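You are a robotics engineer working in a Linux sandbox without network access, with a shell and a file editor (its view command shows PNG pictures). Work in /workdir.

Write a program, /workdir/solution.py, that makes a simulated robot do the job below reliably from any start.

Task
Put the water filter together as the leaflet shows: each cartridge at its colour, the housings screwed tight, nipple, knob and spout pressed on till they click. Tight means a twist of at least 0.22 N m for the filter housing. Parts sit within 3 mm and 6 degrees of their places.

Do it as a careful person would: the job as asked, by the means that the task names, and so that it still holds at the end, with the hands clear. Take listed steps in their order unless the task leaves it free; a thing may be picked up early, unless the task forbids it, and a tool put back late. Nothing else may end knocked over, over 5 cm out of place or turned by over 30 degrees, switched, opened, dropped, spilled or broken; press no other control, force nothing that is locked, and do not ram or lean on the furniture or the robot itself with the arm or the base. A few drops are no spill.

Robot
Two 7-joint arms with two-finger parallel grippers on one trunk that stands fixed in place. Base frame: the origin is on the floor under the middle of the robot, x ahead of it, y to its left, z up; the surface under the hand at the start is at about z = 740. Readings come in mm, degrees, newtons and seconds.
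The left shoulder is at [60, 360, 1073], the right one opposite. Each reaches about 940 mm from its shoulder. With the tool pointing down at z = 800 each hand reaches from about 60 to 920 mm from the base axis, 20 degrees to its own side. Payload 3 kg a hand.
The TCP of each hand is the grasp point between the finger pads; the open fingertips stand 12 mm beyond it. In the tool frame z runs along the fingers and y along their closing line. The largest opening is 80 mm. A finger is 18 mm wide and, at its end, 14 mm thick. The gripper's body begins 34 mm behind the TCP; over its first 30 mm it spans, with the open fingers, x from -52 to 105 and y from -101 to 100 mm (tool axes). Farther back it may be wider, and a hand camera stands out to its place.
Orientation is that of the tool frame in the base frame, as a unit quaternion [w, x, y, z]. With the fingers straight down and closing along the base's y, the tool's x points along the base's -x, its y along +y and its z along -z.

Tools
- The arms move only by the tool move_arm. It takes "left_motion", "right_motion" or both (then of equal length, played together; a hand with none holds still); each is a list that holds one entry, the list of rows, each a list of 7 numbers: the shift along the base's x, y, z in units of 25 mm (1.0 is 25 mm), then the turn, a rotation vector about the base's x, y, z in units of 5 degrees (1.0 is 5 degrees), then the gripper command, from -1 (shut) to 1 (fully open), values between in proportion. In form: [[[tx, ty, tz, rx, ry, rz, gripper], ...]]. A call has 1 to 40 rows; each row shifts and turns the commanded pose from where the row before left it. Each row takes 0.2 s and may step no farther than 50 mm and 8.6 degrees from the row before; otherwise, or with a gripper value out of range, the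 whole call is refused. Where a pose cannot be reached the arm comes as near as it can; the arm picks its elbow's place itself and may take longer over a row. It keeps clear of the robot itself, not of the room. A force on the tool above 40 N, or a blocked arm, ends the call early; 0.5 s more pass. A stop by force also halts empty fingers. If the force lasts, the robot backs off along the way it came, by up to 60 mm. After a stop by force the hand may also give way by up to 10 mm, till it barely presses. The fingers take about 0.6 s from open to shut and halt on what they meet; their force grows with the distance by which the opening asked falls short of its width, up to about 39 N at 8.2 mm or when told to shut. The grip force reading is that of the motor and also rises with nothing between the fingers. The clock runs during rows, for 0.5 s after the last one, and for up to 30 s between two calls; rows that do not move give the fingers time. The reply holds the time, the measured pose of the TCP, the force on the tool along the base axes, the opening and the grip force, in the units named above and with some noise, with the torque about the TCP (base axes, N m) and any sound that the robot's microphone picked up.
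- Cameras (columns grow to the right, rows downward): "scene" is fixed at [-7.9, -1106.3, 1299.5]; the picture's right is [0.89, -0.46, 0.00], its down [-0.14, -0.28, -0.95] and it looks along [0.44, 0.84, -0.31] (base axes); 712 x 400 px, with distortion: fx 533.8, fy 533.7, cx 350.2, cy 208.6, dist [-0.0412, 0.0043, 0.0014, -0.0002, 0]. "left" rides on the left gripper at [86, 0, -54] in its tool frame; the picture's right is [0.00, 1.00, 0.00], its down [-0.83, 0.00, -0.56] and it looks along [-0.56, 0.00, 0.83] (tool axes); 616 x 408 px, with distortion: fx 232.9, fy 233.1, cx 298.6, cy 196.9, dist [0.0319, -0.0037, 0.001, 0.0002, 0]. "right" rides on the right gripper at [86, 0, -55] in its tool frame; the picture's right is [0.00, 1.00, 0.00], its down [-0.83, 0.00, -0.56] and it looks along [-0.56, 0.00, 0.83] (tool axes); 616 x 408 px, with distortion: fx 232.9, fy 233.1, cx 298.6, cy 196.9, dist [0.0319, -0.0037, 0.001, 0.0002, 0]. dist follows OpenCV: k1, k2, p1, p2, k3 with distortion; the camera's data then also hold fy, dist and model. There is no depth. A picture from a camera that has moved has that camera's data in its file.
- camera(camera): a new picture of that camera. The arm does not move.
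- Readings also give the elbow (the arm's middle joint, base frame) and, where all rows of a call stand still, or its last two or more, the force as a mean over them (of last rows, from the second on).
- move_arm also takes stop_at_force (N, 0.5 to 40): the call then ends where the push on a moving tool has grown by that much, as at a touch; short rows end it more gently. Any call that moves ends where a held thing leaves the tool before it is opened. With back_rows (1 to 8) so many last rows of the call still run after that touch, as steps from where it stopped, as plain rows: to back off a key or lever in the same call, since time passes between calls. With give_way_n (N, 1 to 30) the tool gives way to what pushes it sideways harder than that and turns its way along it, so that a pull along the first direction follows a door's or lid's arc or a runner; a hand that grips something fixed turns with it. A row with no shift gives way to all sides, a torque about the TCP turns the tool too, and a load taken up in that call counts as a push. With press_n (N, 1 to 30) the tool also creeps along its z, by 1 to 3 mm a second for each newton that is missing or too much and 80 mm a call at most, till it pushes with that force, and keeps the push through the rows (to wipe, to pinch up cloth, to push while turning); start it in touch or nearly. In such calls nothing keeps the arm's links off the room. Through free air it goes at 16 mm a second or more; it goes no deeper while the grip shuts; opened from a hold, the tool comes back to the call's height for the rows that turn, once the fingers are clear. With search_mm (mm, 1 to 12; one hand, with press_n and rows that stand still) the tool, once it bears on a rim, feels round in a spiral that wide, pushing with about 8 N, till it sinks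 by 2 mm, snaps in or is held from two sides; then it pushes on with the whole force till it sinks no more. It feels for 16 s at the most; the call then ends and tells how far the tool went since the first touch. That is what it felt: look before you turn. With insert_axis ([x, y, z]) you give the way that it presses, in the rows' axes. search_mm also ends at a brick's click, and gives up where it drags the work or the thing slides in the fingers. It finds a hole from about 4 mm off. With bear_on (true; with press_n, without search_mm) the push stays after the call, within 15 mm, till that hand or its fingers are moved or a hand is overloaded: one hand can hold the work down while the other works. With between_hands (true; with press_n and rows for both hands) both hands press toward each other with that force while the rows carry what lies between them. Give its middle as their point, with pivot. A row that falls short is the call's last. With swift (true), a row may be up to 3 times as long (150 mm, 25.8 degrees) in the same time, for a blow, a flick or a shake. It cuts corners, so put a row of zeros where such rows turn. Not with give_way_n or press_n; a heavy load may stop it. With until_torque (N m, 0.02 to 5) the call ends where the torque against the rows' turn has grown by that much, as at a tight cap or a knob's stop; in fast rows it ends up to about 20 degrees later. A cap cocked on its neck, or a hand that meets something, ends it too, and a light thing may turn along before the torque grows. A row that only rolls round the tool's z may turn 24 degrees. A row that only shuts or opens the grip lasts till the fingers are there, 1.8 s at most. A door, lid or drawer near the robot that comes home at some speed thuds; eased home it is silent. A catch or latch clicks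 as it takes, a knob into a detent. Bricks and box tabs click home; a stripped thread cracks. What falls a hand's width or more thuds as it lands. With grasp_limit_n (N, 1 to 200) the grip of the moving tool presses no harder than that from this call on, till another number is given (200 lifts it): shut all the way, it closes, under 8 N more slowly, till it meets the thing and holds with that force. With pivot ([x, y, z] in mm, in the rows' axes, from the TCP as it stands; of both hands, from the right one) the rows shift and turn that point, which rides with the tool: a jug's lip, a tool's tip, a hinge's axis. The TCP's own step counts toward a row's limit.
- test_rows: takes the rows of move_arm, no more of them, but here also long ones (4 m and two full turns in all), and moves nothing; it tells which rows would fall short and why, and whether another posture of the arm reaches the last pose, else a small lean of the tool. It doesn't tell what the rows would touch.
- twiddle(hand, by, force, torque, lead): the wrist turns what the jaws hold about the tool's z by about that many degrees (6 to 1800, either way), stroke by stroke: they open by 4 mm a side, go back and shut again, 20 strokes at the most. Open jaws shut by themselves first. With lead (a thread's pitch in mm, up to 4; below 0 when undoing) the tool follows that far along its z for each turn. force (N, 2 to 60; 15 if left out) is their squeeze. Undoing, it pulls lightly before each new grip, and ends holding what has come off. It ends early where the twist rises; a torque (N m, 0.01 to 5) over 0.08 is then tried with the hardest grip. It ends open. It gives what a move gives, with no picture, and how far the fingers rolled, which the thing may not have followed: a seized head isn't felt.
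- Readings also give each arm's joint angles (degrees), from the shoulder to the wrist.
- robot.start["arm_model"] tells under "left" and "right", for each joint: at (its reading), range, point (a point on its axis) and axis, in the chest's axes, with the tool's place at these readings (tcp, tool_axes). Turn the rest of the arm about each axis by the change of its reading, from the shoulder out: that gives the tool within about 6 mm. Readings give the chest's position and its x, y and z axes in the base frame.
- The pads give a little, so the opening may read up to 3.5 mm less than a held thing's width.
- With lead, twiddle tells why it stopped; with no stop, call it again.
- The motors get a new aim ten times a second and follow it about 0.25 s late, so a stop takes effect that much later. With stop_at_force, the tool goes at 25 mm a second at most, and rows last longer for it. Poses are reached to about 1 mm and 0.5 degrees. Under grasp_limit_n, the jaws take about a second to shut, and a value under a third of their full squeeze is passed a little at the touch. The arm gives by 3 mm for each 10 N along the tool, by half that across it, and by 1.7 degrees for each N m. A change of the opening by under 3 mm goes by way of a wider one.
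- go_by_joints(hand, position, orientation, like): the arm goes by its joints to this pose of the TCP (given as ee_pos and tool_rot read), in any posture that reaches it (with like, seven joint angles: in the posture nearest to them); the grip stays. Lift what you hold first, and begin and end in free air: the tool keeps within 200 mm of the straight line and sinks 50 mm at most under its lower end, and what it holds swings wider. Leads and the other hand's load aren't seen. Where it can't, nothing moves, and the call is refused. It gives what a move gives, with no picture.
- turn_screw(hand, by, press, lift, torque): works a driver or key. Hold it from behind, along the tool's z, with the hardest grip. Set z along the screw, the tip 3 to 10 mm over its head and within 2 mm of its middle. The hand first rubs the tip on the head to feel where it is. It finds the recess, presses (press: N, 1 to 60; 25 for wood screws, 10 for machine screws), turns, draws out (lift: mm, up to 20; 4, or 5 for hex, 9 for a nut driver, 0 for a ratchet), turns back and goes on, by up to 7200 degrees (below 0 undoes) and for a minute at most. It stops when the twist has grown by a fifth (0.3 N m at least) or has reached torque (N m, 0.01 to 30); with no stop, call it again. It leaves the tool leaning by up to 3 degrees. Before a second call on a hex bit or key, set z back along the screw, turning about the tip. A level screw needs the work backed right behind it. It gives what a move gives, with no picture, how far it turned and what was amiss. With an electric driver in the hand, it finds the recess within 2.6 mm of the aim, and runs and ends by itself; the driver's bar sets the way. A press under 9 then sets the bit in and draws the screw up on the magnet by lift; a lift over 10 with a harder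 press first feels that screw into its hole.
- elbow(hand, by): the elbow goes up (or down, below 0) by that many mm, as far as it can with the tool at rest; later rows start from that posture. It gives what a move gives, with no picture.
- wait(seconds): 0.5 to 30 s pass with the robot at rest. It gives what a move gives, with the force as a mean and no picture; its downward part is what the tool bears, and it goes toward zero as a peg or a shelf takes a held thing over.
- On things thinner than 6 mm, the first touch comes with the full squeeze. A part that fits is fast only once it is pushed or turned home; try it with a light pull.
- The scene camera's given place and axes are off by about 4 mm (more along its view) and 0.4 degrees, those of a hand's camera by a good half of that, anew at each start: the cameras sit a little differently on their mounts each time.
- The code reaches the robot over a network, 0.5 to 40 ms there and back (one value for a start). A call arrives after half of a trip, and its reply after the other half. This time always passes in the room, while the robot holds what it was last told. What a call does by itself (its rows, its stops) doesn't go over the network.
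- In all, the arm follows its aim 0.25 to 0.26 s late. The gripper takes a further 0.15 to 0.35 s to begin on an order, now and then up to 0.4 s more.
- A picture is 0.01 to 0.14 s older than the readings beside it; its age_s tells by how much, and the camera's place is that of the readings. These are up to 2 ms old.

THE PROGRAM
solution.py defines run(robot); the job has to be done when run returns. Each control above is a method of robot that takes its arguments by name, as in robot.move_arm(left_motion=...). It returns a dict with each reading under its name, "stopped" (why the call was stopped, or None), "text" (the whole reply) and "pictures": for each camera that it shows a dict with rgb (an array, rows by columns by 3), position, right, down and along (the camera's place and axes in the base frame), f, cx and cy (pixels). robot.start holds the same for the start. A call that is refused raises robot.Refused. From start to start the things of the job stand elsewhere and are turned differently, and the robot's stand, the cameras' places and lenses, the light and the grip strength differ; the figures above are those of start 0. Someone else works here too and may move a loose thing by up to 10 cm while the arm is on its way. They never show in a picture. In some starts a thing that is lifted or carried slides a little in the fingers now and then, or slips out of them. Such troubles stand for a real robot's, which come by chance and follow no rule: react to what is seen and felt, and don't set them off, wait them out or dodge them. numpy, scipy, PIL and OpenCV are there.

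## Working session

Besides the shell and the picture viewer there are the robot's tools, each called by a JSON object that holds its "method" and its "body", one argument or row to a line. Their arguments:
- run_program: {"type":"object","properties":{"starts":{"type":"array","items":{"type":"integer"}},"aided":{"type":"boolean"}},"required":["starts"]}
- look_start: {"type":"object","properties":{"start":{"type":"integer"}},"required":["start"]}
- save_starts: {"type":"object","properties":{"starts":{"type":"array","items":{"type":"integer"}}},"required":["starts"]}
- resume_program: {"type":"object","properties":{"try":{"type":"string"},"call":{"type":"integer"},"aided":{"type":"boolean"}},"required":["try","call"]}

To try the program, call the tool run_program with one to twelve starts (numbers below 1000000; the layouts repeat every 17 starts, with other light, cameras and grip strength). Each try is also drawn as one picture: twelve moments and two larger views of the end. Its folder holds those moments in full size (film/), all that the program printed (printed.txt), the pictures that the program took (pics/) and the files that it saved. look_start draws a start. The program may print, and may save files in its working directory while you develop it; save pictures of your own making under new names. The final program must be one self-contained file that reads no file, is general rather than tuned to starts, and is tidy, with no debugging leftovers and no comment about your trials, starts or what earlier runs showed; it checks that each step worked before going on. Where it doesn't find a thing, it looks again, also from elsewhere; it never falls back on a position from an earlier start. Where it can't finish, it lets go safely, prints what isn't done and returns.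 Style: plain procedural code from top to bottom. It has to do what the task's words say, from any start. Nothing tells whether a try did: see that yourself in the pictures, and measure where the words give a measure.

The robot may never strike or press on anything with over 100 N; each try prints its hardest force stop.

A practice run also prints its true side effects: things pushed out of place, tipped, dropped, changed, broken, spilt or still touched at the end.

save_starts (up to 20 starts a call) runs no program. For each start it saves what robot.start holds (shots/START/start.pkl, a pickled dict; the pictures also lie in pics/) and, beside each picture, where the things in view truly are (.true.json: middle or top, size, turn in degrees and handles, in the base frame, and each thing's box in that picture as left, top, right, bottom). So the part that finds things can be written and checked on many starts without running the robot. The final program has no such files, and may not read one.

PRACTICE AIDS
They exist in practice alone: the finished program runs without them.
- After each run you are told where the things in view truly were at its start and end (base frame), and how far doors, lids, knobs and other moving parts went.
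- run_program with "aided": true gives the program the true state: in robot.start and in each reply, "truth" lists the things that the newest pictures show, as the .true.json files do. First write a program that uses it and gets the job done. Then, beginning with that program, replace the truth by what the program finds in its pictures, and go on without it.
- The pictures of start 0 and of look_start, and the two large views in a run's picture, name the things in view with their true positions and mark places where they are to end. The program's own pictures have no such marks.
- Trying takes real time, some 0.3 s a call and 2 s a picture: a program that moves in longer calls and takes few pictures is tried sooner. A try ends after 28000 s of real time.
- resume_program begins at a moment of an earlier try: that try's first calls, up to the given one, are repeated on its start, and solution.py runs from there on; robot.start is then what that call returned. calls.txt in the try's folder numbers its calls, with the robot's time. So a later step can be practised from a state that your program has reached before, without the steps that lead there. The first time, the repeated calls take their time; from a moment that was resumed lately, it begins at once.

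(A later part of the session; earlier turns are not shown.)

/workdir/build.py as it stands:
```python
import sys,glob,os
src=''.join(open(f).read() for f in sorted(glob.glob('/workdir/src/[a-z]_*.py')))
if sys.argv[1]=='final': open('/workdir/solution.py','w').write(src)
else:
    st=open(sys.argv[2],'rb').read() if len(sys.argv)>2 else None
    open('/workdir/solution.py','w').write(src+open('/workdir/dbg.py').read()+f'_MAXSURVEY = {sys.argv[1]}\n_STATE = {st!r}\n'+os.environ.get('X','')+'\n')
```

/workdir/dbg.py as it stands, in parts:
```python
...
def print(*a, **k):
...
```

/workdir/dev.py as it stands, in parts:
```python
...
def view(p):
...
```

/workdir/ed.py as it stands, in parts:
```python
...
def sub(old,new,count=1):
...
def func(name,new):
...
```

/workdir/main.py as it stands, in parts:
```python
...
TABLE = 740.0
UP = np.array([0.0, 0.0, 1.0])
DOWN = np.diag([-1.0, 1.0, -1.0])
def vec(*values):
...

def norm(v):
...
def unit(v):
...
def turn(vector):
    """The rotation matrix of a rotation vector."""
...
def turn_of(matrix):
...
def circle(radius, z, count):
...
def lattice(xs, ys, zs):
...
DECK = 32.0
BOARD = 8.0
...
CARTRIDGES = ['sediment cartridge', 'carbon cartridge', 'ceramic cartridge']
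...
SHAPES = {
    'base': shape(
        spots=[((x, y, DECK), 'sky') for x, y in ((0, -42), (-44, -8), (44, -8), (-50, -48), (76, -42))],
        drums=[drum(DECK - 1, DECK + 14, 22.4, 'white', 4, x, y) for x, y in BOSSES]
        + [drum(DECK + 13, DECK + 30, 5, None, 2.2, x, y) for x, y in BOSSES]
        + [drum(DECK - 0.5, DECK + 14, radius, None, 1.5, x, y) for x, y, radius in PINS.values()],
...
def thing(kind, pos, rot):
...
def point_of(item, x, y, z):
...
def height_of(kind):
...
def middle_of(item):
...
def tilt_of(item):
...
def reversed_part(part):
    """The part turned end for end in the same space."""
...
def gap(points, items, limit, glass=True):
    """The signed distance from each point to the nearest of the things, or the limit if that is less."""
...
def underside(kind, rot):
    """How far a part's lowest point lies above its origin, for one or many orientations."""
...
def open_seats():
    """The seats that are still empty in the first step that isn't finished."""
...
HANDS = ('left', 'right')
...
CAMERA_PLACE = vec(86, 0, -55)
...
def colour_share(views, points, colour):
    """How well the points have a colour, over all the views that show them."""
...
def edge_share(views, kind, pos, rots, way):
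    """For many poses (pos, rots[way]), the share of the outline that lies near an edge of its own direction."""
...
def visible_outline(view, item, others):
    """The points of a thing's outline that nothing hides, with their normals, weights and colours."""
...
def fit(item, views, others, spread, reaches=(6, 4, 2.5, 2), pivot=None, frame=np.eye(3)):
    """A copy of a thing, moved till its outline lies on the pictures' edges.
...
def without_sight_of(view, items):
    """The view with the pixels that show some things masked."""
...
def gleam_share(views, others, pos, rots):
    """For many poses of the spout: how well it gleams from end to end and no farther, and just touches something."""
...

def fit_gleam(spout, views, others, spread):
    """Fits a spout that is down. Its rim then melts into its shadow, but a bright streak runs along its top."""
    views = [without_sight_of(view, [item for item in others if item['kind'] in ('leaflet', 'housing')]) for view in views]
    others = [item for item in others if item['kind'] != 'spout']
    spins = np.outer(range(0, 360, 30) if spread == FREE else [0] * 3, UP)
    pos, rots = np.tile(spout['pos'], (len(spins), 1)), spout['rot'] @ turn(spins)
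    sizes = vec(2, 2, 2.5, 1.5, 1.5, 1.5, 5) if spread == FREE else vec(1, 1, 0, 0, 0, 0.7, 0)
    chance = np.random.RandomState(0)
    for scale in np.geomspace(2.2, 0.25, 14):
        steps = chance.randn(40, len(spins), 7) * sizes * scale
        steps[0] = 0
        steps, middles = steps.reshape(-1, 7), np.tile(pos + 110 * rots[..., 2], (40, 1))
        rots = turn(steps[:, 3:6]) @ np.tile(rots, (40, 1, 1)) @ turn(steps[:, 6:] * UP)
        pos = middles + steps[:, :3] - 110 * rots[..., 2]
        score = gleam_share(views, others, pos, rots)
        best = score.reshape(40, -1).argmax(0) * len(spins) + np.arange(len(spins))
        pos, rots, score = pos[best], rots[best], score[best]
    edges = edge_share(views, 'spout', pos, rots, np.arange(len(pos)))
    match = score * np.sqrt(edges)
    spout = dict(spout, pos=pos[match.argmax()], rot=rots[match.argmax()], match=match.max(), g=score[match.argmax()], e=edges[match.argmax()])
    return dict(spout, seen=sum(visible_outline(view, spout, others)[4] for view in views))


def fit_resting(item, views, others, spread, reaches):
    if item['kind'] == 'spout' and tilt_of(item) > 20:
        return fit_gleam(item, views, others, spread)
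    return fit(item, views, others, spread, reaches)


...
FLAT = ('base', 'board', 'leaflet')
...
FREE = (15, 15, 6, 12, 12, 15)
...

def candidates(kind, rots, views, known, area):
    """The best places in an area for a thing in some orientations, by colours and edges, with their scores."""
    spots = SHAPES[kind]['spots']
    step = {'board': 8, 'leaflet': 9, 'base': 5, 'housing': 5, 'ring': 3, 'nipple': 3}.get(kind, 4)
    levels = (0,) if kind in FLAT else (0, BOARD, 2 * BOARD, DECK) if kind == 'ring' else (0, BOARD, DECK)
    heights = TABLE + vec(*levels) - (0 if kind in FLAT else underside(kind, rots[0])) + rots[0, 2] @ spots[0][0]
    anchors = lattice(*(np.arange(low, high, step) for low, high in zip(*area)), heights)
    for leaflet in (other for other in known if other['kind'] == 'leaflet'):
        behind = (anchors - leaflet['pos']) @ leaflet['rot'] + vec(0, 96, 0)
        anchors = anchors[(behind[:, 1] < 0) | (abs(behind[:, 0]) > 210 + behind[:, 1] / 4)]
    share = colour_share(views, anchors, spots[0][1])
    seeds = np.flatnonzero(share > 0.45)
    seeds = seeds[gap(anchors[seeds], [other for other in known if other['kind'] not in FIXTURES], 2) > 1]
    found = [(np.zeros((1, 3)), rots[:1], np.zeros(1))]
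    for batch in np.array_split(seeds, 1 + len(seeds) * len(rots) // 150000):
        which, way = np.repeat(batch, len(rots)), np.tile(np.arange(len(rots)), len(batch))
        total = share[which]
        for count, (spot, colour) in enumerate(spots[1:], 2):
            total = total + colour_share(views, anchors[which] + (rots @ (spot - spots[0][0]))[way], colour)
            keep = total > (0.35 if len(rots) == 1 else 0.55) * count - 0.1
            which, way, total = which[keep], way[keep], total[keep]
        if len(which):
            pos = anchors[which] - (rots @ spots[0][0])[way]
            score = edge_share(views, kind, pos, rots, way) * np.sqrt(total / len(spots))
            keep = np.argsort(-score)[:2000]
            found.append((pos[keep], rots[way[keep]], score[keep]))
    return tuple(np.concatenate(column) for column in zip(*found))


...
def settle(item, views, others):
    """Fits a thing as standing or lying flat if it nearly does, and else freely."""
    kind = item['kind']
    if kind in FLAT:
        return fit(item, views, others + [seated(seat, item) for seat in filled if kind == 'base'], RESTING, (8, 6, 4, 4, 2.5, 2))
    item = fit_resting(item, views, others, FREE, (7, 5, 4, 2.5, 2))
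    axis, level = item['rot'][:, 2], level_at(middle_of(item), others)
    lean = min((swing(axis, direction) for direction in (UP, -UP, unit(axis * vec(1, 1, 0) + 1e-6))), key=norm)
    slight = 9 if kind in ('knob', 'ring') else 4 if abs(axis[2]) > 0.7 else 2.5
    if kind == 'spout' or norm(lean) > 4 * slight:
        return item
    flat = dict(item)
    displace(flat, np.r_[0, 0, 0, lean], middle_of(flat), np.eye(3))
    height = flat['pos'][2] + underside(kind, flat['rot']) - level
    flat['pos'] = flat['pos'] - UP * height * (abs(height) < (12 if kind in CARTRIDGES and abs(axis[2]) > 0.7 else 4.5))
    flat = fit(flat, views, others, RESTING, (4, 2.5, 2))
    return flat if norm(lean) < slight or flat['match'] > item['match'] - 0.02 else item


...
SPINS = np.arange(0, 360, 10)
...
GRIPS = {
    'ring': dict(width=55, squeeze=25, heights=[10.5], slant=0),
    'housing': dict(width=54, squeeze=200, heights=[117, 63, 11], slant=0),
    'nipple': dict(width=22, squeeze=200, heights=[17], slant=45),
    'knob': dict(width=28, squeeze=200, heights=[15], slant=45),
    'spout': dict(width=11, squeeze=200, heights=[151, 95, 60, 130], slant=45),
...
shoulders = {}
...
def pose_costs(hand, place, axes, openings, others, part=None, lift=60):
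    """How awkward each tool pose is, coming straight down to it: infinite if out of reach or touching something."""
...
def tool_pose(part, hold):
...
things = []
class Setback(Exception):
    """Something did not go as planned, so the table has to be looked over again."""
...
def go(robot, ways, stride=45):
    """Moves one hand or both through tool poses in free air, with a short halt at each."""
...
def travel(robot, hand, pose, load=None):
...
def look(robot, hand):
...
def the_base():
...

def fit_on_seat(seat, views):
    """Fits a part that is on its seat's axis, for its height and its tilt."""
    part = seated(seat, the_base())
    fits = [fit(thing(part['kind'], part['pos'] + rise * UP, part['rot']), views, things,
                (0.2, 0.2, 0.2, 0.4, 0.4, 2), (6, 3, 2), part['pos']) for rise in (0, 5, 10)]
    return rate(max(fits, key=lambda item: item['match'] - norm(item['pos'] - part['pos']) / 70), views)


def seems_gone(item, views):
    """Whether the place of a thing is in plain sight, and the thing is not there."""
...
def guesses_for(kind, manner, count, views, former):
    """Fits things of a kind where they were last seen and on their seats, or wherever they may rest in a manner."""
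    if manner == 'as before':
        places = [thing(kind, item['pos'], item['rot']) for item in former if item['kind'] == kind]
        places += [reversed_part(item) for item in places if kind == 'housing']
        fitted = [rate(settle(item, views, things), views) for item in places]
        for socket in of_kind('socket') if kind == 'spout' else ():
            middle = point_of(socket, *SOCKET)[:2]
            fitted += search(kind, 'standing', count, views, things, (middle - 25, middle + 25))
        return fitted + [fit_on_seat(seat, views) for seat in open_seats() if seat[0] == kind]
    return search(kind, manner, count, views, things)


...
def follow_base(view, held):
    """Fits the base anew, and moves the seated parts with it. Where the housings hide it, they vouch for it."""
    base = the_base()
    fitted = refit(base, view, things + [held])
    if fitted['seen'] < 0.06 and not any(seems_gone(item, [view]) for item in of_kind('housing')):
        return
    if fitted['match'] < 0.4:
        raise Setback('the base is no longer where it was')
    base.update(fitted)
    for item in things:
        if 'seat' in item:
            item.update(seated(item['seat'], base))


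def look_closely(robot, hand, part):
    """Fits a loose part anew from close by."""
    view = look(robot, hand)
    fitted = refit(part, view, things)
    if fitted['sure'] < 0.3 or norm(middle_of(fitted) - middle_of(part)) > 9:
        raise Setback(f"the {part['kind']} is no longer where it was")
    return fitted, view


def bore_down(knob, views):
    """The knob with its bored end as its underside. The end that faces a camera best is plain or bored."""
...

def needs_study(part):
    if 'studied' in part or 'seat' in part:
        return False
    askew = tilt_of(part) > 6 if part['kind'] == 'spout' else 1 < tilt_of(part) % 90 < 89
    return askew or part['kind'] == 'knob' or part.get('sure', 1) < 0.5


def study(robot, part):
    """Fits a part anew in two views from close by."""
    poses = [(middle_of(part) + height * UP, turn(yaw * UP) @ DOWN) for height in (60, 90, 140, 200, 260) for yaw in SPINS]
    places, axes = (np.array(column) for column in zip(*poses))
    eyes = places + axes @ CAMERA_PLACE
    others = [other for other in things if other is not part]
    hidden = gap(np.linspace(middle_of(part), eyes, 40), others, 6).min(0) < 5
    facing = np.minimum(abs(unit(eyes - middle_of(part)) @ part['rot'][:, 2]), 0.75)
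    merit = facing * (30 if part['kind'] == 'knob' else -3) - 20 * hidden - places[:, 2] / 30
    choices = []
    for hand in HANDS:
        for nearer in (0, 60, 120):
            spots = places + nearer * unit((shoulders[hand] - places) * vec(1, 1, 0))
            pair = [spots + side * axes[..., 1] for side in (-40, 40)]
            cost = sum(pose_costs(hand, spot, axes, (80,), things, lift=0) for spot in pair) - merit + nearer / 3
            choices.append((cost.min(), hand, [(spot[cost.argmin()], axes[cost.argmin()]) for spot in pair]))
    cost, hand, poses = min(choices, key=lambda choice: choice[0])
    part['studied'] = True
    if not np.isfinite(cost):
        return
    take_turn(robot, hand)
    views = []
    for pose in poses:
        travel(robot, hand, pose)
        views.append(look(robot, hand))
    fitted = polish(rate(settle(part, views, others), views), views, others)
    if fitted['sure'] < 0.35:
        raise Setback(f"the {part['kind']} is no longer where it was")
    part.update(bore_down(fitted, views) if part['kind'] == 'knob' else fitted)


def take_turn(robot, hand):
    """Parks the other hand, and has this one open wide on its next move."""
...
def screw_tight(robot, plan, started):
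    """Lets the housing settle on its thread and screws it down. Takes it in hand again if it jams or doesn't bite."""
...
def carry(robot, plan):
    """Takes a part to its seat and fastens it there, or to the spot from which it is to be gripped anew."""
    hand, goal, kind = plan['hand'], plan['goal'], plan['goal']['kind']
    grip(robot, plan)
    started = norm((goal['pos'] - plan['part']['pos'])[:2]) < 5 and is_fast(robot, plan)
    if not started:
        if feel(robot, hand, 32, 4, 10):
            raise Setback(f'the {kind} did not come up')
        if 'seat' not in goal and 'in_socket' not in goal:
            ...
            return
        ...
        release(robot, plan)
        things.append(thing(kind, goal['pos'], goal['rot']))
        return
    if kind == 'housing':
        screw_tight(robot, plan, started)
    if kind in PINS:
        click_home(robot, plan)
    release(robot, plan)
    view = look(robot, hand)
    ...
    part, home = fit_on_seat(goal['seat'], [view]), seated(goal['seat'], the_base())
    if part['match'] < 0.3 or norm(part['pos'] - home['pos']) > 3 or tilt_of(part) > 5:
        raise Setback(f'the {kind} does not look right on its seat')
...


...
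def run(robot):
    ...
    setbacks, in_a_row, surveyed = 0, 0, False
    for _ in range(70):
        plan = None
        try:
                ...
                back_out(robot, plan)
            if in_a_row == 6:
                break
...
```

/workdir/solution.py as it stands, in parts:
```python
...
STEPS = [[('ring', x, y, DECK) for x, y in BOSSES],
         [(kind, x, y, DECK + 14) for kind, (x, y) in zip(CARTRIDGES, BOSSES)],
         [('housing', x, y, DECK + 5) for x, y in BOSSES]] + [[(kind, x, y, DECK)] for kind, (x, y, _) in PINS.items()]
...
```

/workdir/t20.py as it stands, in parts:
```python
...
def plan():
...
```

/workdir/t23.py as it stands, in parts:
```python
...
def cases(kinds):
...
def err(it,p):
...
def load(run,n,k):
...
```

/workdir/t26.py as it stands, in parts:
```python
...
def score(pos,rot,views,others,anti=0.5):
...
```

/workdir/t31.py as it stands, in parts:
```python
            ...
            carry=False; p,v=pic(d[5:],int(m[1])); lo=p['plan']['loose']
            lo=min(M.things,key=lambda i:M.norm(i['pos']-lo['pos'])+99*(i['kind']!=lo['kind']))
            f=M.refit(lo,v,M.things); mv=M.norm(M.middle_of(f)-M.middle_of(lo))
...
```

View /workdir/v/x.png

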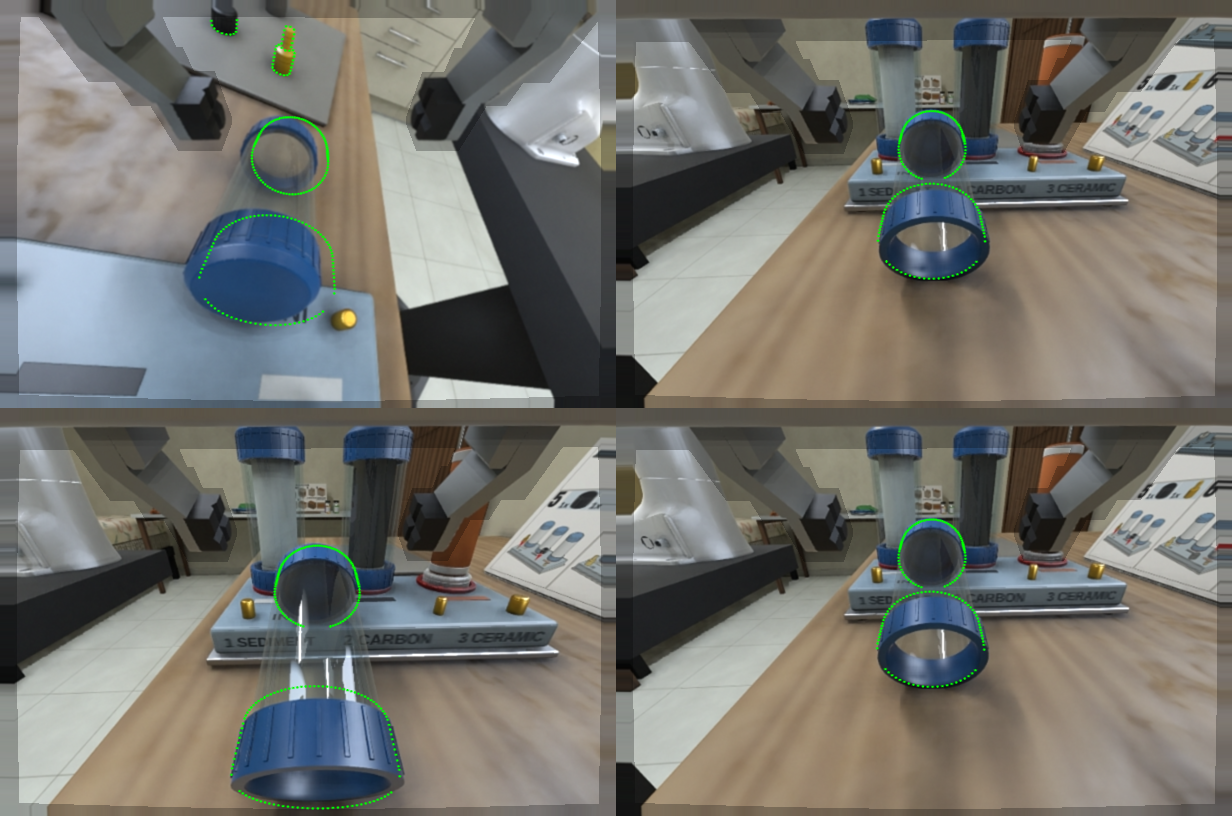

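```bash
cd /workdir; cat > e8.py <<'E'
from ed import *
sub("""    edges = edge_share(views, 'spout', pos, rots, np.arange(len(pos)))
    match = score * np.sqrt(edges)
    spout = dict(spout, pos=pos[match.argmax()], rot=rots[match.argmax()], match=match.max(), g=score[match.argmax()], e=edges[match.argmax()])
""","""    match = 1.2 * score * np.sqrt(edge_share(views, 'spout', pos, rots, np.arange(len(pos))))
    spout = dict(spout, pos=pos[match.argmax()], rot=rots[match.argmax()], match=match.max())
""")
func('rate','''
def capped(housing, views):
    """How well the housing's upper end is closed in blue, in the views that face that end."""
    middle = point_of(housing, 0, 0, 115)
    return colour_share([view for view in views if unit(view['eye'] - middle) @ housing['rot'][:, 2] > 0.55], middle, 'blue')


def rate(item, views):
    """A fitted thing with how sure it is, by its edges, its colours and how much of it is in sight."""
    colours = [colour_share(views, point_of(item, *spot), colour) for spot, colour in SHAPES[item['kind']]['spots']]
    sure = item['match'] * item['seen'] / (item['seen'] + 0.25) * min(1, np.mean(colours) / 0.6)
    if item['kind'] == 'housing' and tilt_of(item) > 20:
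        sure *= 1 - np.clip(capped(reversed_part(item), views) - capped(item, views), 0, 0.25)
    return dict(item, sure=sure)
''')
func('polish','''
def swivelled(spout, angles):
    return [dict(spout, rot=spout['rot'] @ turn(angle * UP)) for angle in angles]


def polish(item, views, others):
    """The best of a fit and of new fits from close by, since a fit may stick to the wrong edges."""
    ways = [item] + [reversed_part(item)] * (item['kind'] == 'housing')
    starts = [dict(way, pos=way['pos'] + shift) for way in ways for shift in np.vstack([np.eye(3), -np.eye(3)]) * 4.5]
    starts += swivelled(item, range(-24, 25, 6)) if item['kind'] == 'spout' else []
    return max([item] + [rate(settle(start, views, others), views) for start in starts], key=lambda fitted: fitted['sure'])
''')
sub("""    levels = (0,) if kind in FLAT else (0, BOARD, 2 * BOARD, DECK) if kind == 'ring' else (0, BOARD, DECK)
    heights = TABLE + vec(*levels) - (0 if kind in FLAT else underside(kind, rots[0])) + rots[0, 2] @ spots[0][0]
    anchors = lattice(*(np.arange(low, high, step) for low, high in zip(*area)), heights)
    for leaflet in (other for other in known if other['kind'] == 'leaflet'):
        behind = (anchors - leaflet['pos']) @ leaflet['rot'] + vec(0, 96, 0)
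        anchors = anchors[(behind[:, 1] < 0) | (abs(behind[:, 0]) > 210 + behind[:, 1] / 4)]
""","""    rise = rots[0, 2] @ spots[0][0] - (0 if kind in FLAT else underside(kind, rots[0]))
    anchors = resting_places(kind, known, area) + rise * UP
""")
sub("""    step = {'board': 8, 'leaflet': 9, 'base': 5, 'housing': 5, 'ring': 3, 'nipple': 3}.get(kind, 4)
""","")
sub("def candidates(",'''def resting_places(kind, known, area):
    """Points in an area at each level on which a thing may rest, and on top of the tall parts."""
    step = {'board': 8, 'leaflet': 9, 'base': 5, 'housing': 5, 'ring': 3, 'nipple': 3}.get(kind, 4)
    levels = (0,) if kind in FLAT else (0, BOARD, DECK) + (2 * BOARD, DECK + 14) * (kind == 'ring')
    ground = lattice(*(np.arange(low, high, step) for low, high in zip(*area)), [0])
    points = [ground + (TABLE + level) * UP for level in levels]
    for other in known if kind not in FLAT else ():
        top = point_of(other, 0, 0, height_of(other['kind']))
        if other['kind'] in CARTRIDGES + ['housing'] and tilt_of(other) < 10:
            points.append(ground[norm((ground - top)[:, :2]) < 25 + height_of(kind) / 2] + top * UP)
    points = np.vstack(points)
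    for leaflet in (other for other in known if other['kind'] == 'leaflet'):
        behind = (points - leaflet['pos']) @ leaflet['rot'] + vec(0, 96, 0)
        points = points[(behind[:, 1] < 0) | (abs(behind[:, 0]) > 210 + behind[:, 1] / 4)]
    return points


def candidates(''')
func('fit_on_seat','''
def fit_on_seat(seat, views):
    """Fits a part that is on its seat's axis, for its height and its tilt, and the spout for its turn too."""
    home = thing(seat[0], point_of(the_base(), *seat[1:]), the_base()['rot'])
    starts = [dict(home, pos=home['pos'] + rise * UP) for rise in (0, 5, 10)]
    starts += swivelled(home, range(-30, 31, 3)) if seat[0] == 'spout' else []
    fits = [fit(start, views, things, (0.2, 0.2, 0.2, 0.4, 0.4, 2), (6, 3, 2), home['pos']) for start in starts]
    return rate(max(fits, key=lambda item: item['match'] - norm(item['pos'] - home['pos']) / 70), views)
''')
sub("""        places += [reversed_part(item) for item in places if kind == 'housing']
        fitted""","""        places += [reversed_part(item) for item in places if kind == 'housing']
        places += [thing(kind, point_of(the_base(), *seat[1:]) + 5 * UP, turn(lean) @ the_base()['rot'])
                   for seat in open_seats() if seat[0] == kind for lean in circle(7, 0, 6)[:-1]]
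        fitted""")
func('needs_study','''
def needs_study(part):
    if 'studied' in part or 'seat' in part:
        return False
    askew = tilt_of(part) > 6 if part['kind'] in ('spout', 'housing') else 1 < tilt_of(part) % 90 < 89
    return askew or part['kind'] == 'knob' or part.get('sure', 1) < 0.5
''')
func('study','''
def study(robot, part):
    """Fits a part anew from close by, in views from three sides. The first faces one of its ends."""
    others, choices = [other for other in things if other is not part], []
    height, nearer, yaw = lattice((60, 90, 140, 200, 260), (0, 60, 120), SPINS).T[..., None]
    axes = turn(yaw * UP) @ DOWN
    for hand in HANDS:
        places = middle_of(part) + height * UP + nearer * unit((shoulders[hand] - middle_of(part)) * vec(1, 1, 0))
        eyes = places + axes @ CAMERA_PLACE
        hidden = gap(np.linspace(middle_of(part), eyes, 40), others, 6).min(0) < 5
        cost = pose_costs(hand, places, axes, (80,), things, lift=0) + 20 * hidden + (height / 30 + nearer / 5)[:, 0]
        end_on = cost - 30 * np.minimum(abs(unit(eyes - middle_of(part)) @ part['rot'][:, 2]), 0.75)
        chosen, total = [end_on.argmin()], end_on.min()
        for _ in range(2):
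            cost = cost + np.maximum(120 - norm((eyes - eyes[chosen[-1]])[:, :2]), 0) / 4
            chosen, total = chosen + [cost.argmin()], total + cost.min()
        choices.append((total, hand, list(zip(places[chosen], axes[chosen]))))
    total, hand, poses = min(choices, key=lambda choice: choice[0])
    part['studied'] = True
    if not np.isfinite(total):
        return
    take_turn(robot, hand)
    views = []
    for pose in poses:
        travel(robot, hand, pose)
        views.append(look(robot, hand))
    fitted = polish(rate(settle(part, views, others), views), views, others)
    if fitted['sure'] < 0.35:
        raise Setback(f"the {part['kind']} is no longer where it was")
    part.update(bore_down(fitted, views) if part['kind'] == 'knob' else fitted)
''')
sub("""    for item in things:
        if item['kind'] in GRIPS and plan['wary'] and norm(item['pos'] - loose['pos']) < 250 and seems_gone(item, [view]):
""","""    for item in things if plan['wary'] else ():
        if item['kind'] in GRIPS and 0 < norm(item['pos'] - loose['pos']) < 250 and seems_gone(item, [view]):
""")
sub("        things.append(thing(kind, goal['pos'], goal['rot']))","        things.append(dict(thing(kind, goal['pos'], goal['rot']), sure=0))")
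sub("""    if kind == 'housing':
        screw_tight(robot, plan, started)
""","""    if kind == 'housing':
        screw_tight(robot, plan, started)
    if kind == 'spout' and started:
        go(robot, {hand: [tool_pose(dict(goal, pos=plan['part']['pos']), plan['hold'])]}, 6)
""")
sub("""    if part['match'] < 0.3 or norm(part['pos'] - home['pos']) > 3 or tilt_of(part) > 5:""",
"""    askew = norm(turn_of(part['rot'] @ home['rot'].T)) > 4 if kind == 'spout' else tilt_of(part) > 5
    if part['match'] < 0.3 or norm(part['pos'] - home['pos']) > 3 or askew:""")
sub("for _ in range(70):","for _ in range(120):")
sub("if in_a_row == 6:","if in_a_row == 10:")
E
python3 e8.py; sed -i 's/^            lo=min(M.things/            if not M.things: continue\n            lo=min(M.things/' t31.py; export OMP_NUM_THREADS=1; python3 t31.py > v/a.txt & cat > t32.py <<'E'
from t23 import *
for run,n,k in cases('spou,hous'):
    p,part,near,far,others=load(run,n,k); s=f"{run[9:]}:{n} {k[:4]} start {M.norm(err(part,p)[0]):4.1f}"
    for views in (far,near):
        t=time.time(); f=M.polish(M.rate(M.settle(part,views,others),views),views,others); e,a=err(f,p); part=f
        s+=f" | e{M.norm(e):4.1f} t{M.tilt_of(f):.0f} a{a:4.1f} m{f['match']:.2f} s{f['sure']:.2f} {time.time()-t:.0f}s"
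    print(s,flush=True)
E
python3 t32.py; wait; tail -n +10 v/a.txt
```

```text
36:288 spou start  6.4 | e 2.9 t95 a 0.3 m0.68 s0.66 3s | e 3.5 t97 a 2.0 m0.45 s0.40 2s
36:299 spou start  3.7 | e 2.3 t93 a 0.2 m0.58 s0.55 3s | e 2.4 t93 a 0.5 m0.40 s0.36 2s
36:313 spou start  2.6 | e 3.5 t93 a 0.4 m0.72 s0.69 3s | e 4.1 t91 a 2.4 m0.47 s0.41 2s
36:326 spou start  0.6 | e 1.0 t12 a 0.0 m0.75 s0.67 1s | e 0.3 t12 a 0.1 m0.73 s0.64 1s
38:101 spou start 26.5 | e 1.3 t94 a 1.2 m0.77 s0.73 2s | e 1.2 t91 a 1.6 m0.58 s0.52 1s
38:122 spou start 31.8 | e 1.4 t93 a 0.1 m0.78 s0.72 2s | e 2.1 t95 a 1.5 m0.54 s0.48 1s
38:134 spou start  6.0 | e 0.5 t93 a 1.2 m0.73 s0.70 2s | e 1.6 t92 a 0.1 m0.59 s0.52 1s
38:145 spou start  4.4 | e 1.4 t93 a 1.2 m0.79 s0.74 2s | e 3.3 t93 a 0.7 m0.55 s0.48 1s
41:71 hous start  1.8 | e 1.5 t72 a 0.3 m0.73 s0.68 1s | e 1.1 t74 a 1.7 m0.57 s0.49 0s
41:88 hous start  2.4 | e 2.4 t72 a 0.9 m0.70 s0.64 1s | e 2.4 t104 a 3.4 m0.57 s0.49 0s
41:99 hous start  1.8 | e 1.8 t73 a 0.1 m0.69 s0.63 1s | e 1.5 t74 a 1.3 m0.60 s0.50 0s
41:110 hous start  2.8 | e 2.8 t72 a 0.7 m0.73 s0.67 1s | e 2.3 t104 a 3.2 m0.60 s0.51 0s
41:121 hous start  2.0 | e 2.0 t73 a 0.4 m0.70 s0.65 1s | e 2.5 t104 a 3.4 m0.57 s0.49 0s
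41:132 hous start  2.2 | e 2.2 t72 a 0.8 m0.70 s0.65 1s | e 1.5 t75 a 1.6 m0.59 s0.51 0s
41:166 spou start  7.8 | e 2.3 t92 a 0.3 m0.66 s0.62 2s | e 1.5 t91 a 1.1 m0.53 s0.47 1s
41:177 spou start  5.3 | e 1.6 t92 a 0.2 m0.65 s0.61 2s | e 1.6 t91 a 0.9 m0.52 s0.46 1s
41:188 spou start  4.4 | e 2.8 t92 a 0.3 m0.66 s0.62 2s | e 1.5 t91 a 1.1 m0.56 s0.49 1s
41:199 spou start  3.5 | e 1.6 t92 a 0.0 m0.63 s0.60 2s | e 1.0 t91 a 1.3 m0.49 s0.43 1s
41:210 spou start  4.1 | e 2.9 t93 a 0.5 m0.66 s0.62 2s | e 1.2 t91 a 1.2 m0.55 s0.48 1s
43:106 spou start  7.7 | e 2.5 t91 a 0.6 m0.72 s0.66 4s | e 5.8 t91 a 1.1 m0.54 s0.44 2s
43:117 spou start 31.7 | e 3.5 t90 a 0.2 m0.62 s0.57 4s | e 9.1 t95 a 4.8 m0.55 s0.46 2s
43:128 spou start 31.4 | e 3.5 t90 a 0.0 m0.73 s0.69 4s | e 6.0 t94 a 3.8 m0.55 s0.45 2s
43:149 spou start  2.6 | e 1.9 t93 a 1.2 m0.68 s0.65 2s | e 1.4 t90 a 1.5 m0.52 s0.46 1s
46:119 spou start  2.3 | e 2.0 t72 a 1.1 m0.50 s0.47 2s | e24.1 t74 a 1.1 m0.45 s0.39 1s
46:130 spou start  5.8 | e 8.1 t73 a 0.2 m0.59 s0.55 2s | e22.5 t72 a 0.7 m0.47 s0.41 1s
start28 54 knob t0 m0.17 seen1.0 sure0.03 mv8.1 e0 43.0 e1 34.9 z-0.1
start32 50 spout t1 m0.79 seen0.8 sure0.60 mv2.9 e0 1.5 e1 4.0 z-0.7
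start36 289 spout t92 m0.00 seen0.7 sure0.00 mv5.1 e0 4.5 e1 4.6 z-1.1
start36 316 spout t0 m0.28 seen0.8 sure0.18 mv4.3 e0 16.1 e1 11.9 z-9.3
start38 102 spout t99 m0.22 seen0.5 sure0.10 mv6.3 e0 20.8 e1 14.4 z18.6
start38 123 spout t75 m0.17 seen0.6 sure0.12 mv12.4 e0 19.6 e1 12.1 z-31.1
start38 135 spout t93 m0.43 seen1.0 sure0.35 mv2.5 e0 3.9 e1 3.3 z-4.0
start38 146 spout t94 m0.28 seen0.6 sure0.17 mv14.6 e0 2.7 e1 15.8 z-2.8
start38 148 spout t0 m0.51 seen0.8 sure0.36 mv4.5 e0 3.9 e1 2.0 z-13.9
start41 78 housin t74 m0.51 seen1.0 sure0.40 mv7.1 e0 7.2 e1 1.9 z1.9
start41 89 housin t104 m0.46 seen0.9 sure0.23 mv0.5 e0 2.1 e1 1.8 z1.0
start41 100 housin t103 m0.36 seen0.9 sure0.24 mv2.8 e0 1.2 e1 1.6 z0.9
start41 111 housin t104 m0.48 seen0.9 sure0.20 mv0.8 e0 2.1 e1 1.3 z0.9
start41 122 housin t104 m0.38 seen0.9 sure0.23 mv3.2 e0 1.6 e1 1.8 z0.5
start41 133 housin t75 m0.60 seen0.7 sure0.31 mv0.1 e0 1.0 e1 1.0 z1.2
start41 167 spout t94 m0.27 seen0.6 sure0.17 mv13.0 e0 2.1 e1 14.3 z-1.3
start41 178 spout t95 m0.21 seen0.6 sure0.10 mv2.3 e0 1.4 e1 3.1 z-2.6
start41 189 spout t94 m0.28 seen0.6 sure0.18 mv14.2 e0 2.1 e1 15.5 z-1.6
start41 200 spout t94 m0.27 seen0.6 sure0.16 mv12.3 e0 1.6 e1 13.7 z-1.4
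start41 211 spout t93 m0.45 seen0.9 sure0.35 mv6.6 e0 3.3 e1 4.9 z-0.3
start41 214 spout t0 m0.47 seen0.8 sure0.36 mv3.1 e0 8.5 e1 4.9 z-2.0
start43 29 sedime t0 m0.61 seen1.0 sure0.19 mv0.8 e0 0.7 e1 1.1 z0.2
start43 107 spout t80 m0.18 seen0.8 sure0.13 mv7.3 e0 8.7 e1 3.5 z13.2
start43 118 spout t104 m0.13 seen0.6 sure0.09 mv9.8 e0 5.1 e1 13.1 z-11.9
start43 129 spout t92 m0.19 seen0.8 sure0.12 mv4.4 e0 5.1 e1 9.1 z-20.5
start43 150 spout t91 m0.26 seen0.8 sure0.19 mv4.0 e0 0.2 e1 3.7 z-5.1
start44 103 spout t100 m0.09 seen0.4 sure0.05 mv12.3 e0 386.9 e1 397.1 z759.6
start44 124 spout t76 m0.07 seen0.2 sure0.03 mv9.7 e0 465.5 e1 473.0 z722.8
start44 143 spout t94 m0.10 seen0.5 sure0.07 mv2.6 e0 387.0 e1 386.7 z752.5
start45 63 knob t0 m0.21 seen1.0 sure0.17 mv6.4 e0 40.9 e1 34.6 z-0.0
start46 120 spout t73 m0.37 seen0.9 sure0.29 mv7.6 e0 5.8 e1 9.0 z-0.1
start46 131 spout t74 m0.33 seen0.8 sure0.24 mv3.0 e0 1.4 e1 3.9 z-2.8
start48 67 nipple t0 m0.12 seen0.9 sure0.02 mv2.3 e0 13.2 e1 12.3 z0.2
start48 87 nipple t0 m0.34 seen0.9 sure0.27 mv9.0 e0 10.0 e1 7.8 z0.2
start48 143 spout t89 m0.12 seen0.4 sure0.07 mv8.6 e0 516.8 e1 520.5 z758.5
start48 154 spout t86 m0.14 seen0.4 sure0.09 mv8.7 e0 514.9 e1 520.4 z762.7
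```

```bash
cd /workdir; cat > e8.py <<'E'
from ed import *
func('fit_resting','')
func('fit_gleam','''
def is_fallen_spout(item):
    return item['kind'] == 'spout' and tilt_of(item) > 20


def fit_gleam(spout, views, others):
    """Fits a fallen spout. Its rim melts into its shadow, but a bright streak runs along its top."""
    views = [without_sight_of(view, [item for item in others if item['kind'] in ('leaflet', 'housing')]) for view in views]
    rots = spout['rot'] @ turn(np.outer(range(0, 360, 30), UP))
    pos, chance = np.tile(spout['pos'], (12, 1)), np.random.RandomState(0)
    for scale in np.geomspace(2.2, 0.25, 14):
        steps = np.vstack([np.zeros((12, 7)), chance.randn(39 * 12, 7)]) * vec(2, 2, 2.5, 1.5, 1.5, 1.5, 5) * scale
        middles = np.tile(pos + 110 * rots[..., 2], (40, 1)) + steps[:, :3]
        rots = turn(steps[:, 3:6]) @ np.tile(rots, (40, 1, 1)) @ turn(steps[:, 6:] * UP)
        pos = middles - 110 * rots[..., 2]
        score = gleam_share(views, others, pos, rots)
        best = score.reshape(40, 12).argmax(0) * 12 + np.arange(12)
        pos, rots, score = pos[best], rots[best], score[best]
    match = 1.2 * score * np.sqrt(edge_share(views, 'spout', pos, rots, np.arange(12)))
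    spout = dict(spout, pos=pos[match.argmax()], rot=rots[match.argmax()], match=match.max())
    return dict(spout, seen=sum(visible_outline(view, spout, others)[4] for view in views))
''')
sub("""    item = fit_resting(item, views, others, FREE, (7, 5, 4, 2.5, 2))""","""    if is_fallen_spout(item):
        return fit_gleam(item, views, others)
    item = fit(item, views, others, FREE, (7, 5, 4, 2.5, 2))""")
sub("fit_resting(","fit(",0)
sub("""    if fitted['sure'] < 0.3 or norm(middle_of(fitted) - middle_of(part)) > 9:
        raise Setback(f"the {part['kind']} is no longer where it was")
    return fitted, view""","""    if is_fallen_spout(part) and fitted['match'] > 0.35:
        return part, view
    if (fitted['sure'] < 0.3 and fitted['match'] < 0.55) or norm(middle_of(fitted) - middle_of(part)) > 9:
        raise Setback(f"the {part['kind']} is no longer where it was")
    return fitted, view""")
sub("""    askew = tilt_of(part) > 6 if part['kind'] in ('spout', 'housing') else 1 < tilt_of(part) % 90 < 89
    return askew or part['kind'] == 'knob' or part.get('sure', 1) < 0.5""",
"""    tilt = tilt_of(part)
    unclear = {'knob': True, 'housing': tilt > 1, 'spout': 6 < tilt < 20}.get(part['kind'], 1 < tilt % 90 < 89)
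    return unclear or part.get('sure', part['kind'] != 'spout') < 0.5""")
sub("        things.append(dict(thing(kind, goal['pos'], goal['rot']), sure=0))","        things.append(thing(kind, goal['pos'], goal['rot']))")
sub("""    height, nearer, yaw = lattice((60, 90, 140, 200, 260), (0, 60, 120), SPINS).T[..., None]""",
"""    heights = (300,) if is_fallen_spout(part) else (60, 90, 140, 200, 260)
    height, nearer, yaw = lattice(heights, (0, 60, 120), SPINS).T[..., None]""")
sub("""    fitted = polish(rate(settle(part, views, others), views), views, others)
    if fitted['sure'] < 0.35:""","""    fitted = polish(rate(settle(part, views, others), views), views, others)
    if fitted['sure'] < 0.35:""")
E
python3 e8.py; grep -n "" runs/017_start36/log.txt | grep -B3 "PRINT.*TESTDROP housing" | cut -c1-120;  grep -A4 "PRINT.*TESTDROP housing" runs/017_start36/log.txt | cut -c1-120; ls runs/017_start36/state2*; grep -A4 "PRINT.*TESTDROP nipple" runs/017_start37/log.txt | cut -c1-120; ls runs/017_start37/state*;  tail -22 runs/017_start41/log.txt | head -10 | cut -c1-200; grep -A4 "PRINT.*TESTDROP spout" runs/017_start43/log.txt | cut -c1-120; ls runs/017_start43/state3*
```

```text
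363:    #291 t615 r 1 grasp=200 p[773.7 -300.8 865.2] F[-0 -0 0] o52.7 j[-12 46 21 85 -19 53 -109] e1241 
364:    #292 t617 r 9 stop_=10 p[773.2 -300.4 897.0] F[1 1 -1] o52.7 j[-13 43 22 85 -18 56 -110] e1255 
365:    #293 t621 r 15  p[679.7 66.9 1029.8] F[1 -0 -0] o63.9 j[18 45 27 62 -19 77 -78] e1248 heard: thud
366:PRINT Looking again: a move was stopped: TESTDROP housing | last fit housing [823.6 -131.9 747.2] t0.2 m0.73 s0.7 su
PRINT Looking again: a move was stopped: TESTDROP housing | last fit housing [823.6 -131.9 747.2] t0.2 m0.73 s0.7 sure0.
    #294 t622 r 1 grasp=200 p[679.6 66.8 1029.8] F[-1 -1 -0] o80.3 j[18 45 27 62 -19 77 -78] e1248 
    #295 t624 r 11 stop_=15 p[681.0 66.5 1078.6] F[-1 0 0] o80.3 j[20 45 27 54 -19 85 -80] e1244 
    #296 t629 r 22  p[400.3 -640.2 1119.5] F[1 -1 1] o80.3 j[-34 -20 -5 133 -2 68 -38] e1401 
    #297 t632 l 13  p[526.3 470.3 1084.4] F[-0 1 -0] o79.7 j[-25 2 14 111 -5 90 -10] e1385 
runs/017_start36/state221.pkl
runs/017_start36/state236.pkl
runs/017_start36/state259.pkl
runs/017_start36/state285.pkl
PRINT Looking again: a move was stopped: TESTDROP nipple | last fit knob [519.3 -295.0 748.0] t0.1 m0.88 s1.0 sure0.89 e
    #312 t735 l 1 grasp=200 p[618.6 137.9 958.1] F[1 0 0] o48.3 j[14 22 6 103 7 66 -146] e1334 
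    #313 t738 l 11 stop_=15 p[620.1 136.8 1006.7] F[0 -0 0] o48.3 j[13 20 7 100 7 72 -145] e1345 
    #314 t744 l 27  p[398.6 641.1 1120.4] F[0 -0 -0] o48.3 j[-21 -22 -17 133 -6 68 -34] e1394 
    #315 t746 l 8  p[436.5 655.5 1086.2] F[0 0 -1] o80.1 j[-19 -0 -14 114 -13 86 -30] e1388 
runs/017_start37/state116.pkl
runs/017_start37/state135.pkl
runs/017_start37/state14.pkl
runs/017_start37/state155.pkl
runs/017_start37/state187.pkl
runs/017_start37/state210.pkl
runs/017_start37/state233.pkl
runs/017_start37/state259.pkl
runs/017_start37/state275.pkl
runs/017_start37/state302.pkl
runs/017_start37/state34.pkl
runs/017_start37/state58.pkl
runs/017_start37/state75.pkl
runs/017_start37/state92.pkl
    #675 t1490 r 18 stop_=12 p[678.8 34.9 920.8] F[4 3 0] o10.5 j[10 48 33 77 -27 64 -22] e1234 stopped in row 13 (right hand): touch
    #676 t1492 r 13 stop_=3.5 p[678.8 34.8 920.8] F[3 3 1] o10.5 j[10 48 33 77 -27 64 -22] e1236 stopped in row 6 (right hand): touch
    #677 t1493 r 1 grasp=200 p[678.9 34.9 920.8] F[1 -0 0] o26.9 j[10 48 33 77 -27 64 -22] e1236 
    #678 t1495 r 7  p[678.1 34.3 975.7] F[0 1 -0] o26.9 j[9 44 34 74 -25 69 -23] e1253 
  #679 pic 216 right
 base base [571.5 81.3 739.6] t0.1 m0.95 s0.3 sure0.55 err[0.5 1.3 -0.4] truetilt0 yaw-2.0 h-1.8
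 onseat spout [678.0 32.8 771.5] t0.4 m0.56 s0.9 sure0.44 err[-4.6 0.4 -0.8] truetilt0 yaw9.0 off [0.1 -0.0 0.0]
Traceback (most recent call last):
  File "solution.py", line 1763, in run
    try: _run(_Robot(robot))
PRINT Looking again: a move was stopped: TESTDROP spout | last fit spout [522.9 -444.4 748.8] t1.4 m0.82 s0.8 sure0.74 e
    #382 t824 r 1 grasp=200 p[510.5 -185.8 1072.5] F[2 -0 -1] o36.6 j[-9 -13 29 132 7 59 -76] e1399 
    #383 t826 r 11 stop_=15 p[509.4 -185.9 1120.4] F[0 0 0] o36.6 j[-11 -16 30 127 8 66 -77] e1395 
    #384 t830 r 17  p[398.2 -640.0 1120.8] F[1 0 0] o36.6 j[-47 -21 6 133 3 68 -42] e1400 
    #385 t834 l 14  p[550.3 404.3 1057.1] F[0 0 0] o79.6 j[10 6 -15 110 -0 87 -5] e1378 
runs/017_start43/state306.pkl
runs/017_start43/state32.pkl
runs/017_start43/state326.pkl
runs/017_start43/state354.pkl
runs/017_start43/state373.pkl
```

```bash
cd /workdir; python3 build.py 4 runs/017_start41/state661.pkl
```

```text
(no output)
```

{"method": "resume_program", "body": {
  "try": "017_start41",
  "call": 678,
  "aided": true
}}

```text
start 41: the program ran to its end; ended at 1559 s after 42 calls; force stops 0; side effects: none; picture: runs/018_start41/film.png
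truly, at the start (base frame, mm): filter base middle [571.0, 80.0, 771.0], turned -1.0 degrees; sealing ring middle [510.0, 457.0, 758.0], turned -89.0 degrees; sediment cartridge middle [617.0, 319.0, 800.0], turned -86.0 degrees; sealing ring middle [512.0, 369.0, 758.0], turned -89.0 degrees; carbon cartridge middle [524.0, 579.0, 792.0], turned -116.0 degrees; sealing ring middle [514.0, 281.0, 758.0], turned -89.0 degrees; ceramic cartridge middle [609.0, 380.0, 800.0], turned -6.0 degrees; filter housing middle [691.0, -119.0, 767.0], turned -3.0 degrees; filter housing middle [664.0, -281.0, 811.0], turned 81.0 degrees; filter housing middle [712.0, -551.0, 767.0], turned -2.0 degrees; hose nipple middle [526.0, -234.0, 770.0], turned -173.0 degrees; flow knob middle [603.0, -278.0, 759.0], turned 46.0 degrees; swivel spout middle [525.0, -381.0, 838.0], turned -97.0 degrees; parts board middle [597.0, 371.0, 753.0], turned -89.0 degrees; parts board middle [599.0, -309.0, 757.0], turned -97.0 degrees; leaflet middle [911.0, 41.0, 873.0], turned -90.0 degrees
truly, at the end (base frame, mm): filter base middle [571.0, 79.0, 771.0], turned -2.0 degrees; sealing ring middle [485.0, 108.0, 774.0], turned -32.0 degrees; sediment cartridge middle [485.0, 108.0, 838.0], turned -74.0 degrees; sealing ring middle [571.0, 105.0, 774.0], turned -99.0 degrees; carbon cartridge middle [571.0, 105.0, 838.0], turned -115.0 degrees; sealing ring middle [658.0, 102.0, 774.0], turned -87.0 degrees; ceramic cartridge middle [658.0, 103.0, 838.0], turned -6.0 degrees; filter housing middle [659.0, 103.0, 840.0], turned -124.0 degrees; filter housing middle [572.0, 105.0, 840.0], turned 72.0 degrees; filter housing middle [485.0, 108.0, 840.0], turned 21.0 degrees; hose nipple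 middle [464.0, 39.0, 794.0], turned 167.0 degrees; flow knob middle [614.0, 34.0, 783.0], turned -65.0 degrees; swivel spout middle [678.0, 4.0, 863.0], turned 1.0 degrees
The water filter is put together.
```

```bash
cd /workdir; grep -v "pic " runs/018_start41/log.txt | sed -n 6,32p | cut -c1-170;  python3 build.py 4 runs/017_start36/state285.pkl; cat >> solution.py <<'E'
STEPS[3:]=[]
E
```

```text
 onseat spout [677.7 32.3 771.4] t0.3 m0.70 s2.8 sure0.64 err[0.2 -0.4 -1.1] truetilt0 yaw9.0 off [0.1 -0.0 -0.0]
SURVEY 11 real872  spo [678 32 771] t0 0.64
CARRY #13 real872 spout left c-25.0 h151 [678 32 922] lean0 yaw-82 -> [678 32 922] lean0 yaw-92 ('spout', 108.0, -45.0, 32.0)
    #14 t1515 r 10  p[403.9 -636.1 1122.2] F[0 0 1] o79.9 j[-53 -21 13 133 5 68 -43] e1396 
    #15 t1519 l 18  p[679.4 32.5 982.5] F[0 1 -0] o80.0 j[28 32 0 86 0 62 -54] e1296 
 close spout [676.8 32.3 771.4] t0.3 m0.67 s0.9 sure0.52 err[-1.3 -0.4 -1.1] truetilt0 yaw9.0 moved [-0.9 -0.0 0.0]
    #17 t1520 l 2  p[678.0 32.4 972.8] F[0 0 1] o27.0 j[28 32 0 87 -0 61 -55] e1297 
    #18 t1523 l 10 stop_=6 p[678.6 33.2 926.6] F[-0 -1 -0] o27.0 j[28 35 0 89 -0 56 -55] e1283 
    #19 t1524 l 2  p[677.2 33.1 923.1] F[-0 1 1] o27.0 j[27 35 1 90 -0 55 -55] e1284 
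    #20 t1525 l 1 grasp=200 p[677.3 33.1 923.1] F[-0 -0 0] o10.8 j[27 35 1 90 -0 55 -55] e1284 
    #21 t1527 l 13 stop_=3.5 p[677.3 33.1 923.1] F[0 1 1] o10.8 j[27 35 1 90 -0 55 -55] e1284 stopped in row 8 (left hand): touch
    #22 t1528 l 3  p[677.3 32.2 923.0] F[4 2 2] o10.8 j[26 35 2 90 -2 55 -62] e1284 
    #23 t1531 l 18 stop_=12 p[677.3 32.2 923.0] F[2 2 1] o10.8 j[26 35 2 90 -2 55 -62] e1284 stopped in row 12 (left hand): touch
    #24 t1533 l 13 stop_=3.5 p[677.4 32.3 923.0] F[1 1 -0] o10.8 j[26 35 2 90 -2 55 -62] e1284 stopped in row 7 (left hand): touch
    #25 t1534 l 1 grasp=200 p[676.6 31.6 922.9] F[-0 0 -1] o26.6 j[26 35 2 90 -2 55 -62] e1283 
    #26 t1536 l 7  p[677.9 31.8 978.5] F[-0 1 0] o26.6 j[26 32 3 87 -2 61 -62] e1300 
 base base [570.5 80.0 739.5] t0.1 m0.96 s0.1 sure0.24 err[-0.5 1.0 -0.5] truetilt0 yaw-2.0 h-2.2
 onseat spout [676.9 31.0 771.4] t0.1 m0.66 s0.9 sure0.49 err[-1.5 -1.1 -1.1] truetilt0 yaw1.0 off [0.2 0.0 -0.0]
    #28 t1541 l 21  p[399.3 639.8 1119.1] F[0 0 0] o26.6 j[-9 -24 -27 133 -11 68 -30] e1392 
    #29 t1544 l 12  p[525.1 468.6 1083.6] F[-1 -0 -0] o79.7 j[1 2 -12 111 -4 90 -11] e1386 
    #32 t1546 l 6  p[710.4 473.1 1065.8] F[1 0 -2] o79.7 j[-1 31 -11 74 3 90 -12] e1303 
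    #35 t1549 l 8  p[708.9 159.7 1063.7] F[0 -0 -0] o79.7 j[18 35 -2 67 5 91 15] e1284 
    #38 t1551 l 6  p[527.7 156.9 1089.0] F[0 -1 -0] o79.7 j[20 7 0 105 8 91 19] e1375 
SURVEY 12 real909  
    #41 t1556 l 17  p[399.4 642.4 1116.2] F[-0 -0 -1] o79.7 j[-2 -25 -33 133 -14 68 -28] e1386 
    #42 t1559 r 10  p[399.1 -639.7 1120.8] F[1 -0 0] o79.9 j[-62 -22 20 133 8 68 -46] e1394 
PRINT The water filter is put together. | last fit spout [677.9 31.0 771.5] t0.2 m0.70 s2.7 sure0.00 err[-0.2 -0.7 -0.9] truetilt0 yaw1.0
```

{"method": "resume_program", "body": {
  "try": "017_start36",
  "call": 295,
  "aided": true
}}

```text
start 36: the program ran to its end; ended at 1053 s after 171 calls; force stops 0; side effects: none; picture: runs/019_start36/film.png
truly, at the start (base frame, mm): filter base middle [697.0, 87.0, 771.0], turned 141.0 degrees; sealing ring middle [610.0, 503.0, 758.0], turned -88.0 degrees; sediment cartridge middle [726.0, 224.0, 757.0], turned 150.0 degrees; sealing ring middle [613.0, 415.0, 758.0], turned -88.0 degrees; carbon cartridge middle [727.0, 610.0, 757.0], turned -173.0 degrees; sealing ring middle [615.0, 327.0, 758.0], turned -88.0 degrees; ceramic cartridge middle [706.0, 459.0, 800.0], turned -16.0 degrees; filter housing middle [824.0, -131.0, 811.0], turned 97.0 degrees; filter housing middle [766.0, -211.0, 811.0], turned 165.0 degrees; filter housing middle [773.0, -300.0, 811.0], turned -172.0 degrees; hose nipple middle [598.0, -132.0, 770.0], turned -132.0 degrees; flow knob middle [536.0, -164.0, 751.0], turned 154.0 degrees; swivel spout middle [643.0, -295.0, 838.0], turned -90.0 degrees; parts board middle [698.0, 417.0, 753.0], turned -88.0 degrees; parts board middle [708.0, -215.0, 757.0], turned -90.0 degrees
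truly, at the end (base frame, mm): filter base middle [697.0, 86.0, 771.0], turned 141.0 degrees; sealing ring middle [614.0, 120.0, 774.0], turned -85.0 degrees; sediment cartridge middle [748.0, 11.0, 838.0], turned -152.0 degrees; sealing ring middle [749.0, 10.0, 774.0], turned -74.0 degrees; carbon cartridge middle [681.0, 65.0, 838.0], turned -128.0 degrees; sealing ring middle [680.0, 66.0, 774.0], turned -85.0 degrees; ceramic cartridge middle [614.0, 121.0, 838.0], turned 63.0 degrees; filter housing middle [748.0, 11.0, 840.0], turned -27.0 degrees; filter housing middle [613.0, 120.0, 840.0], turned 153.0 degrees; filter housing middle [681.0, 65.0, 840.0], turned 179.0 degrees; hose nipple middle [598.0, -132.0, 770.0], turned -132.0 degrees; flow knob middle [536.0, -164.0, 751.0], turned 154.0 degrees; swivel spout middle [643.0, -295.0, 838.0], turned -90.0 degrees
Looking again: the housing did not go over the cartridge
The water filter is put together.
```

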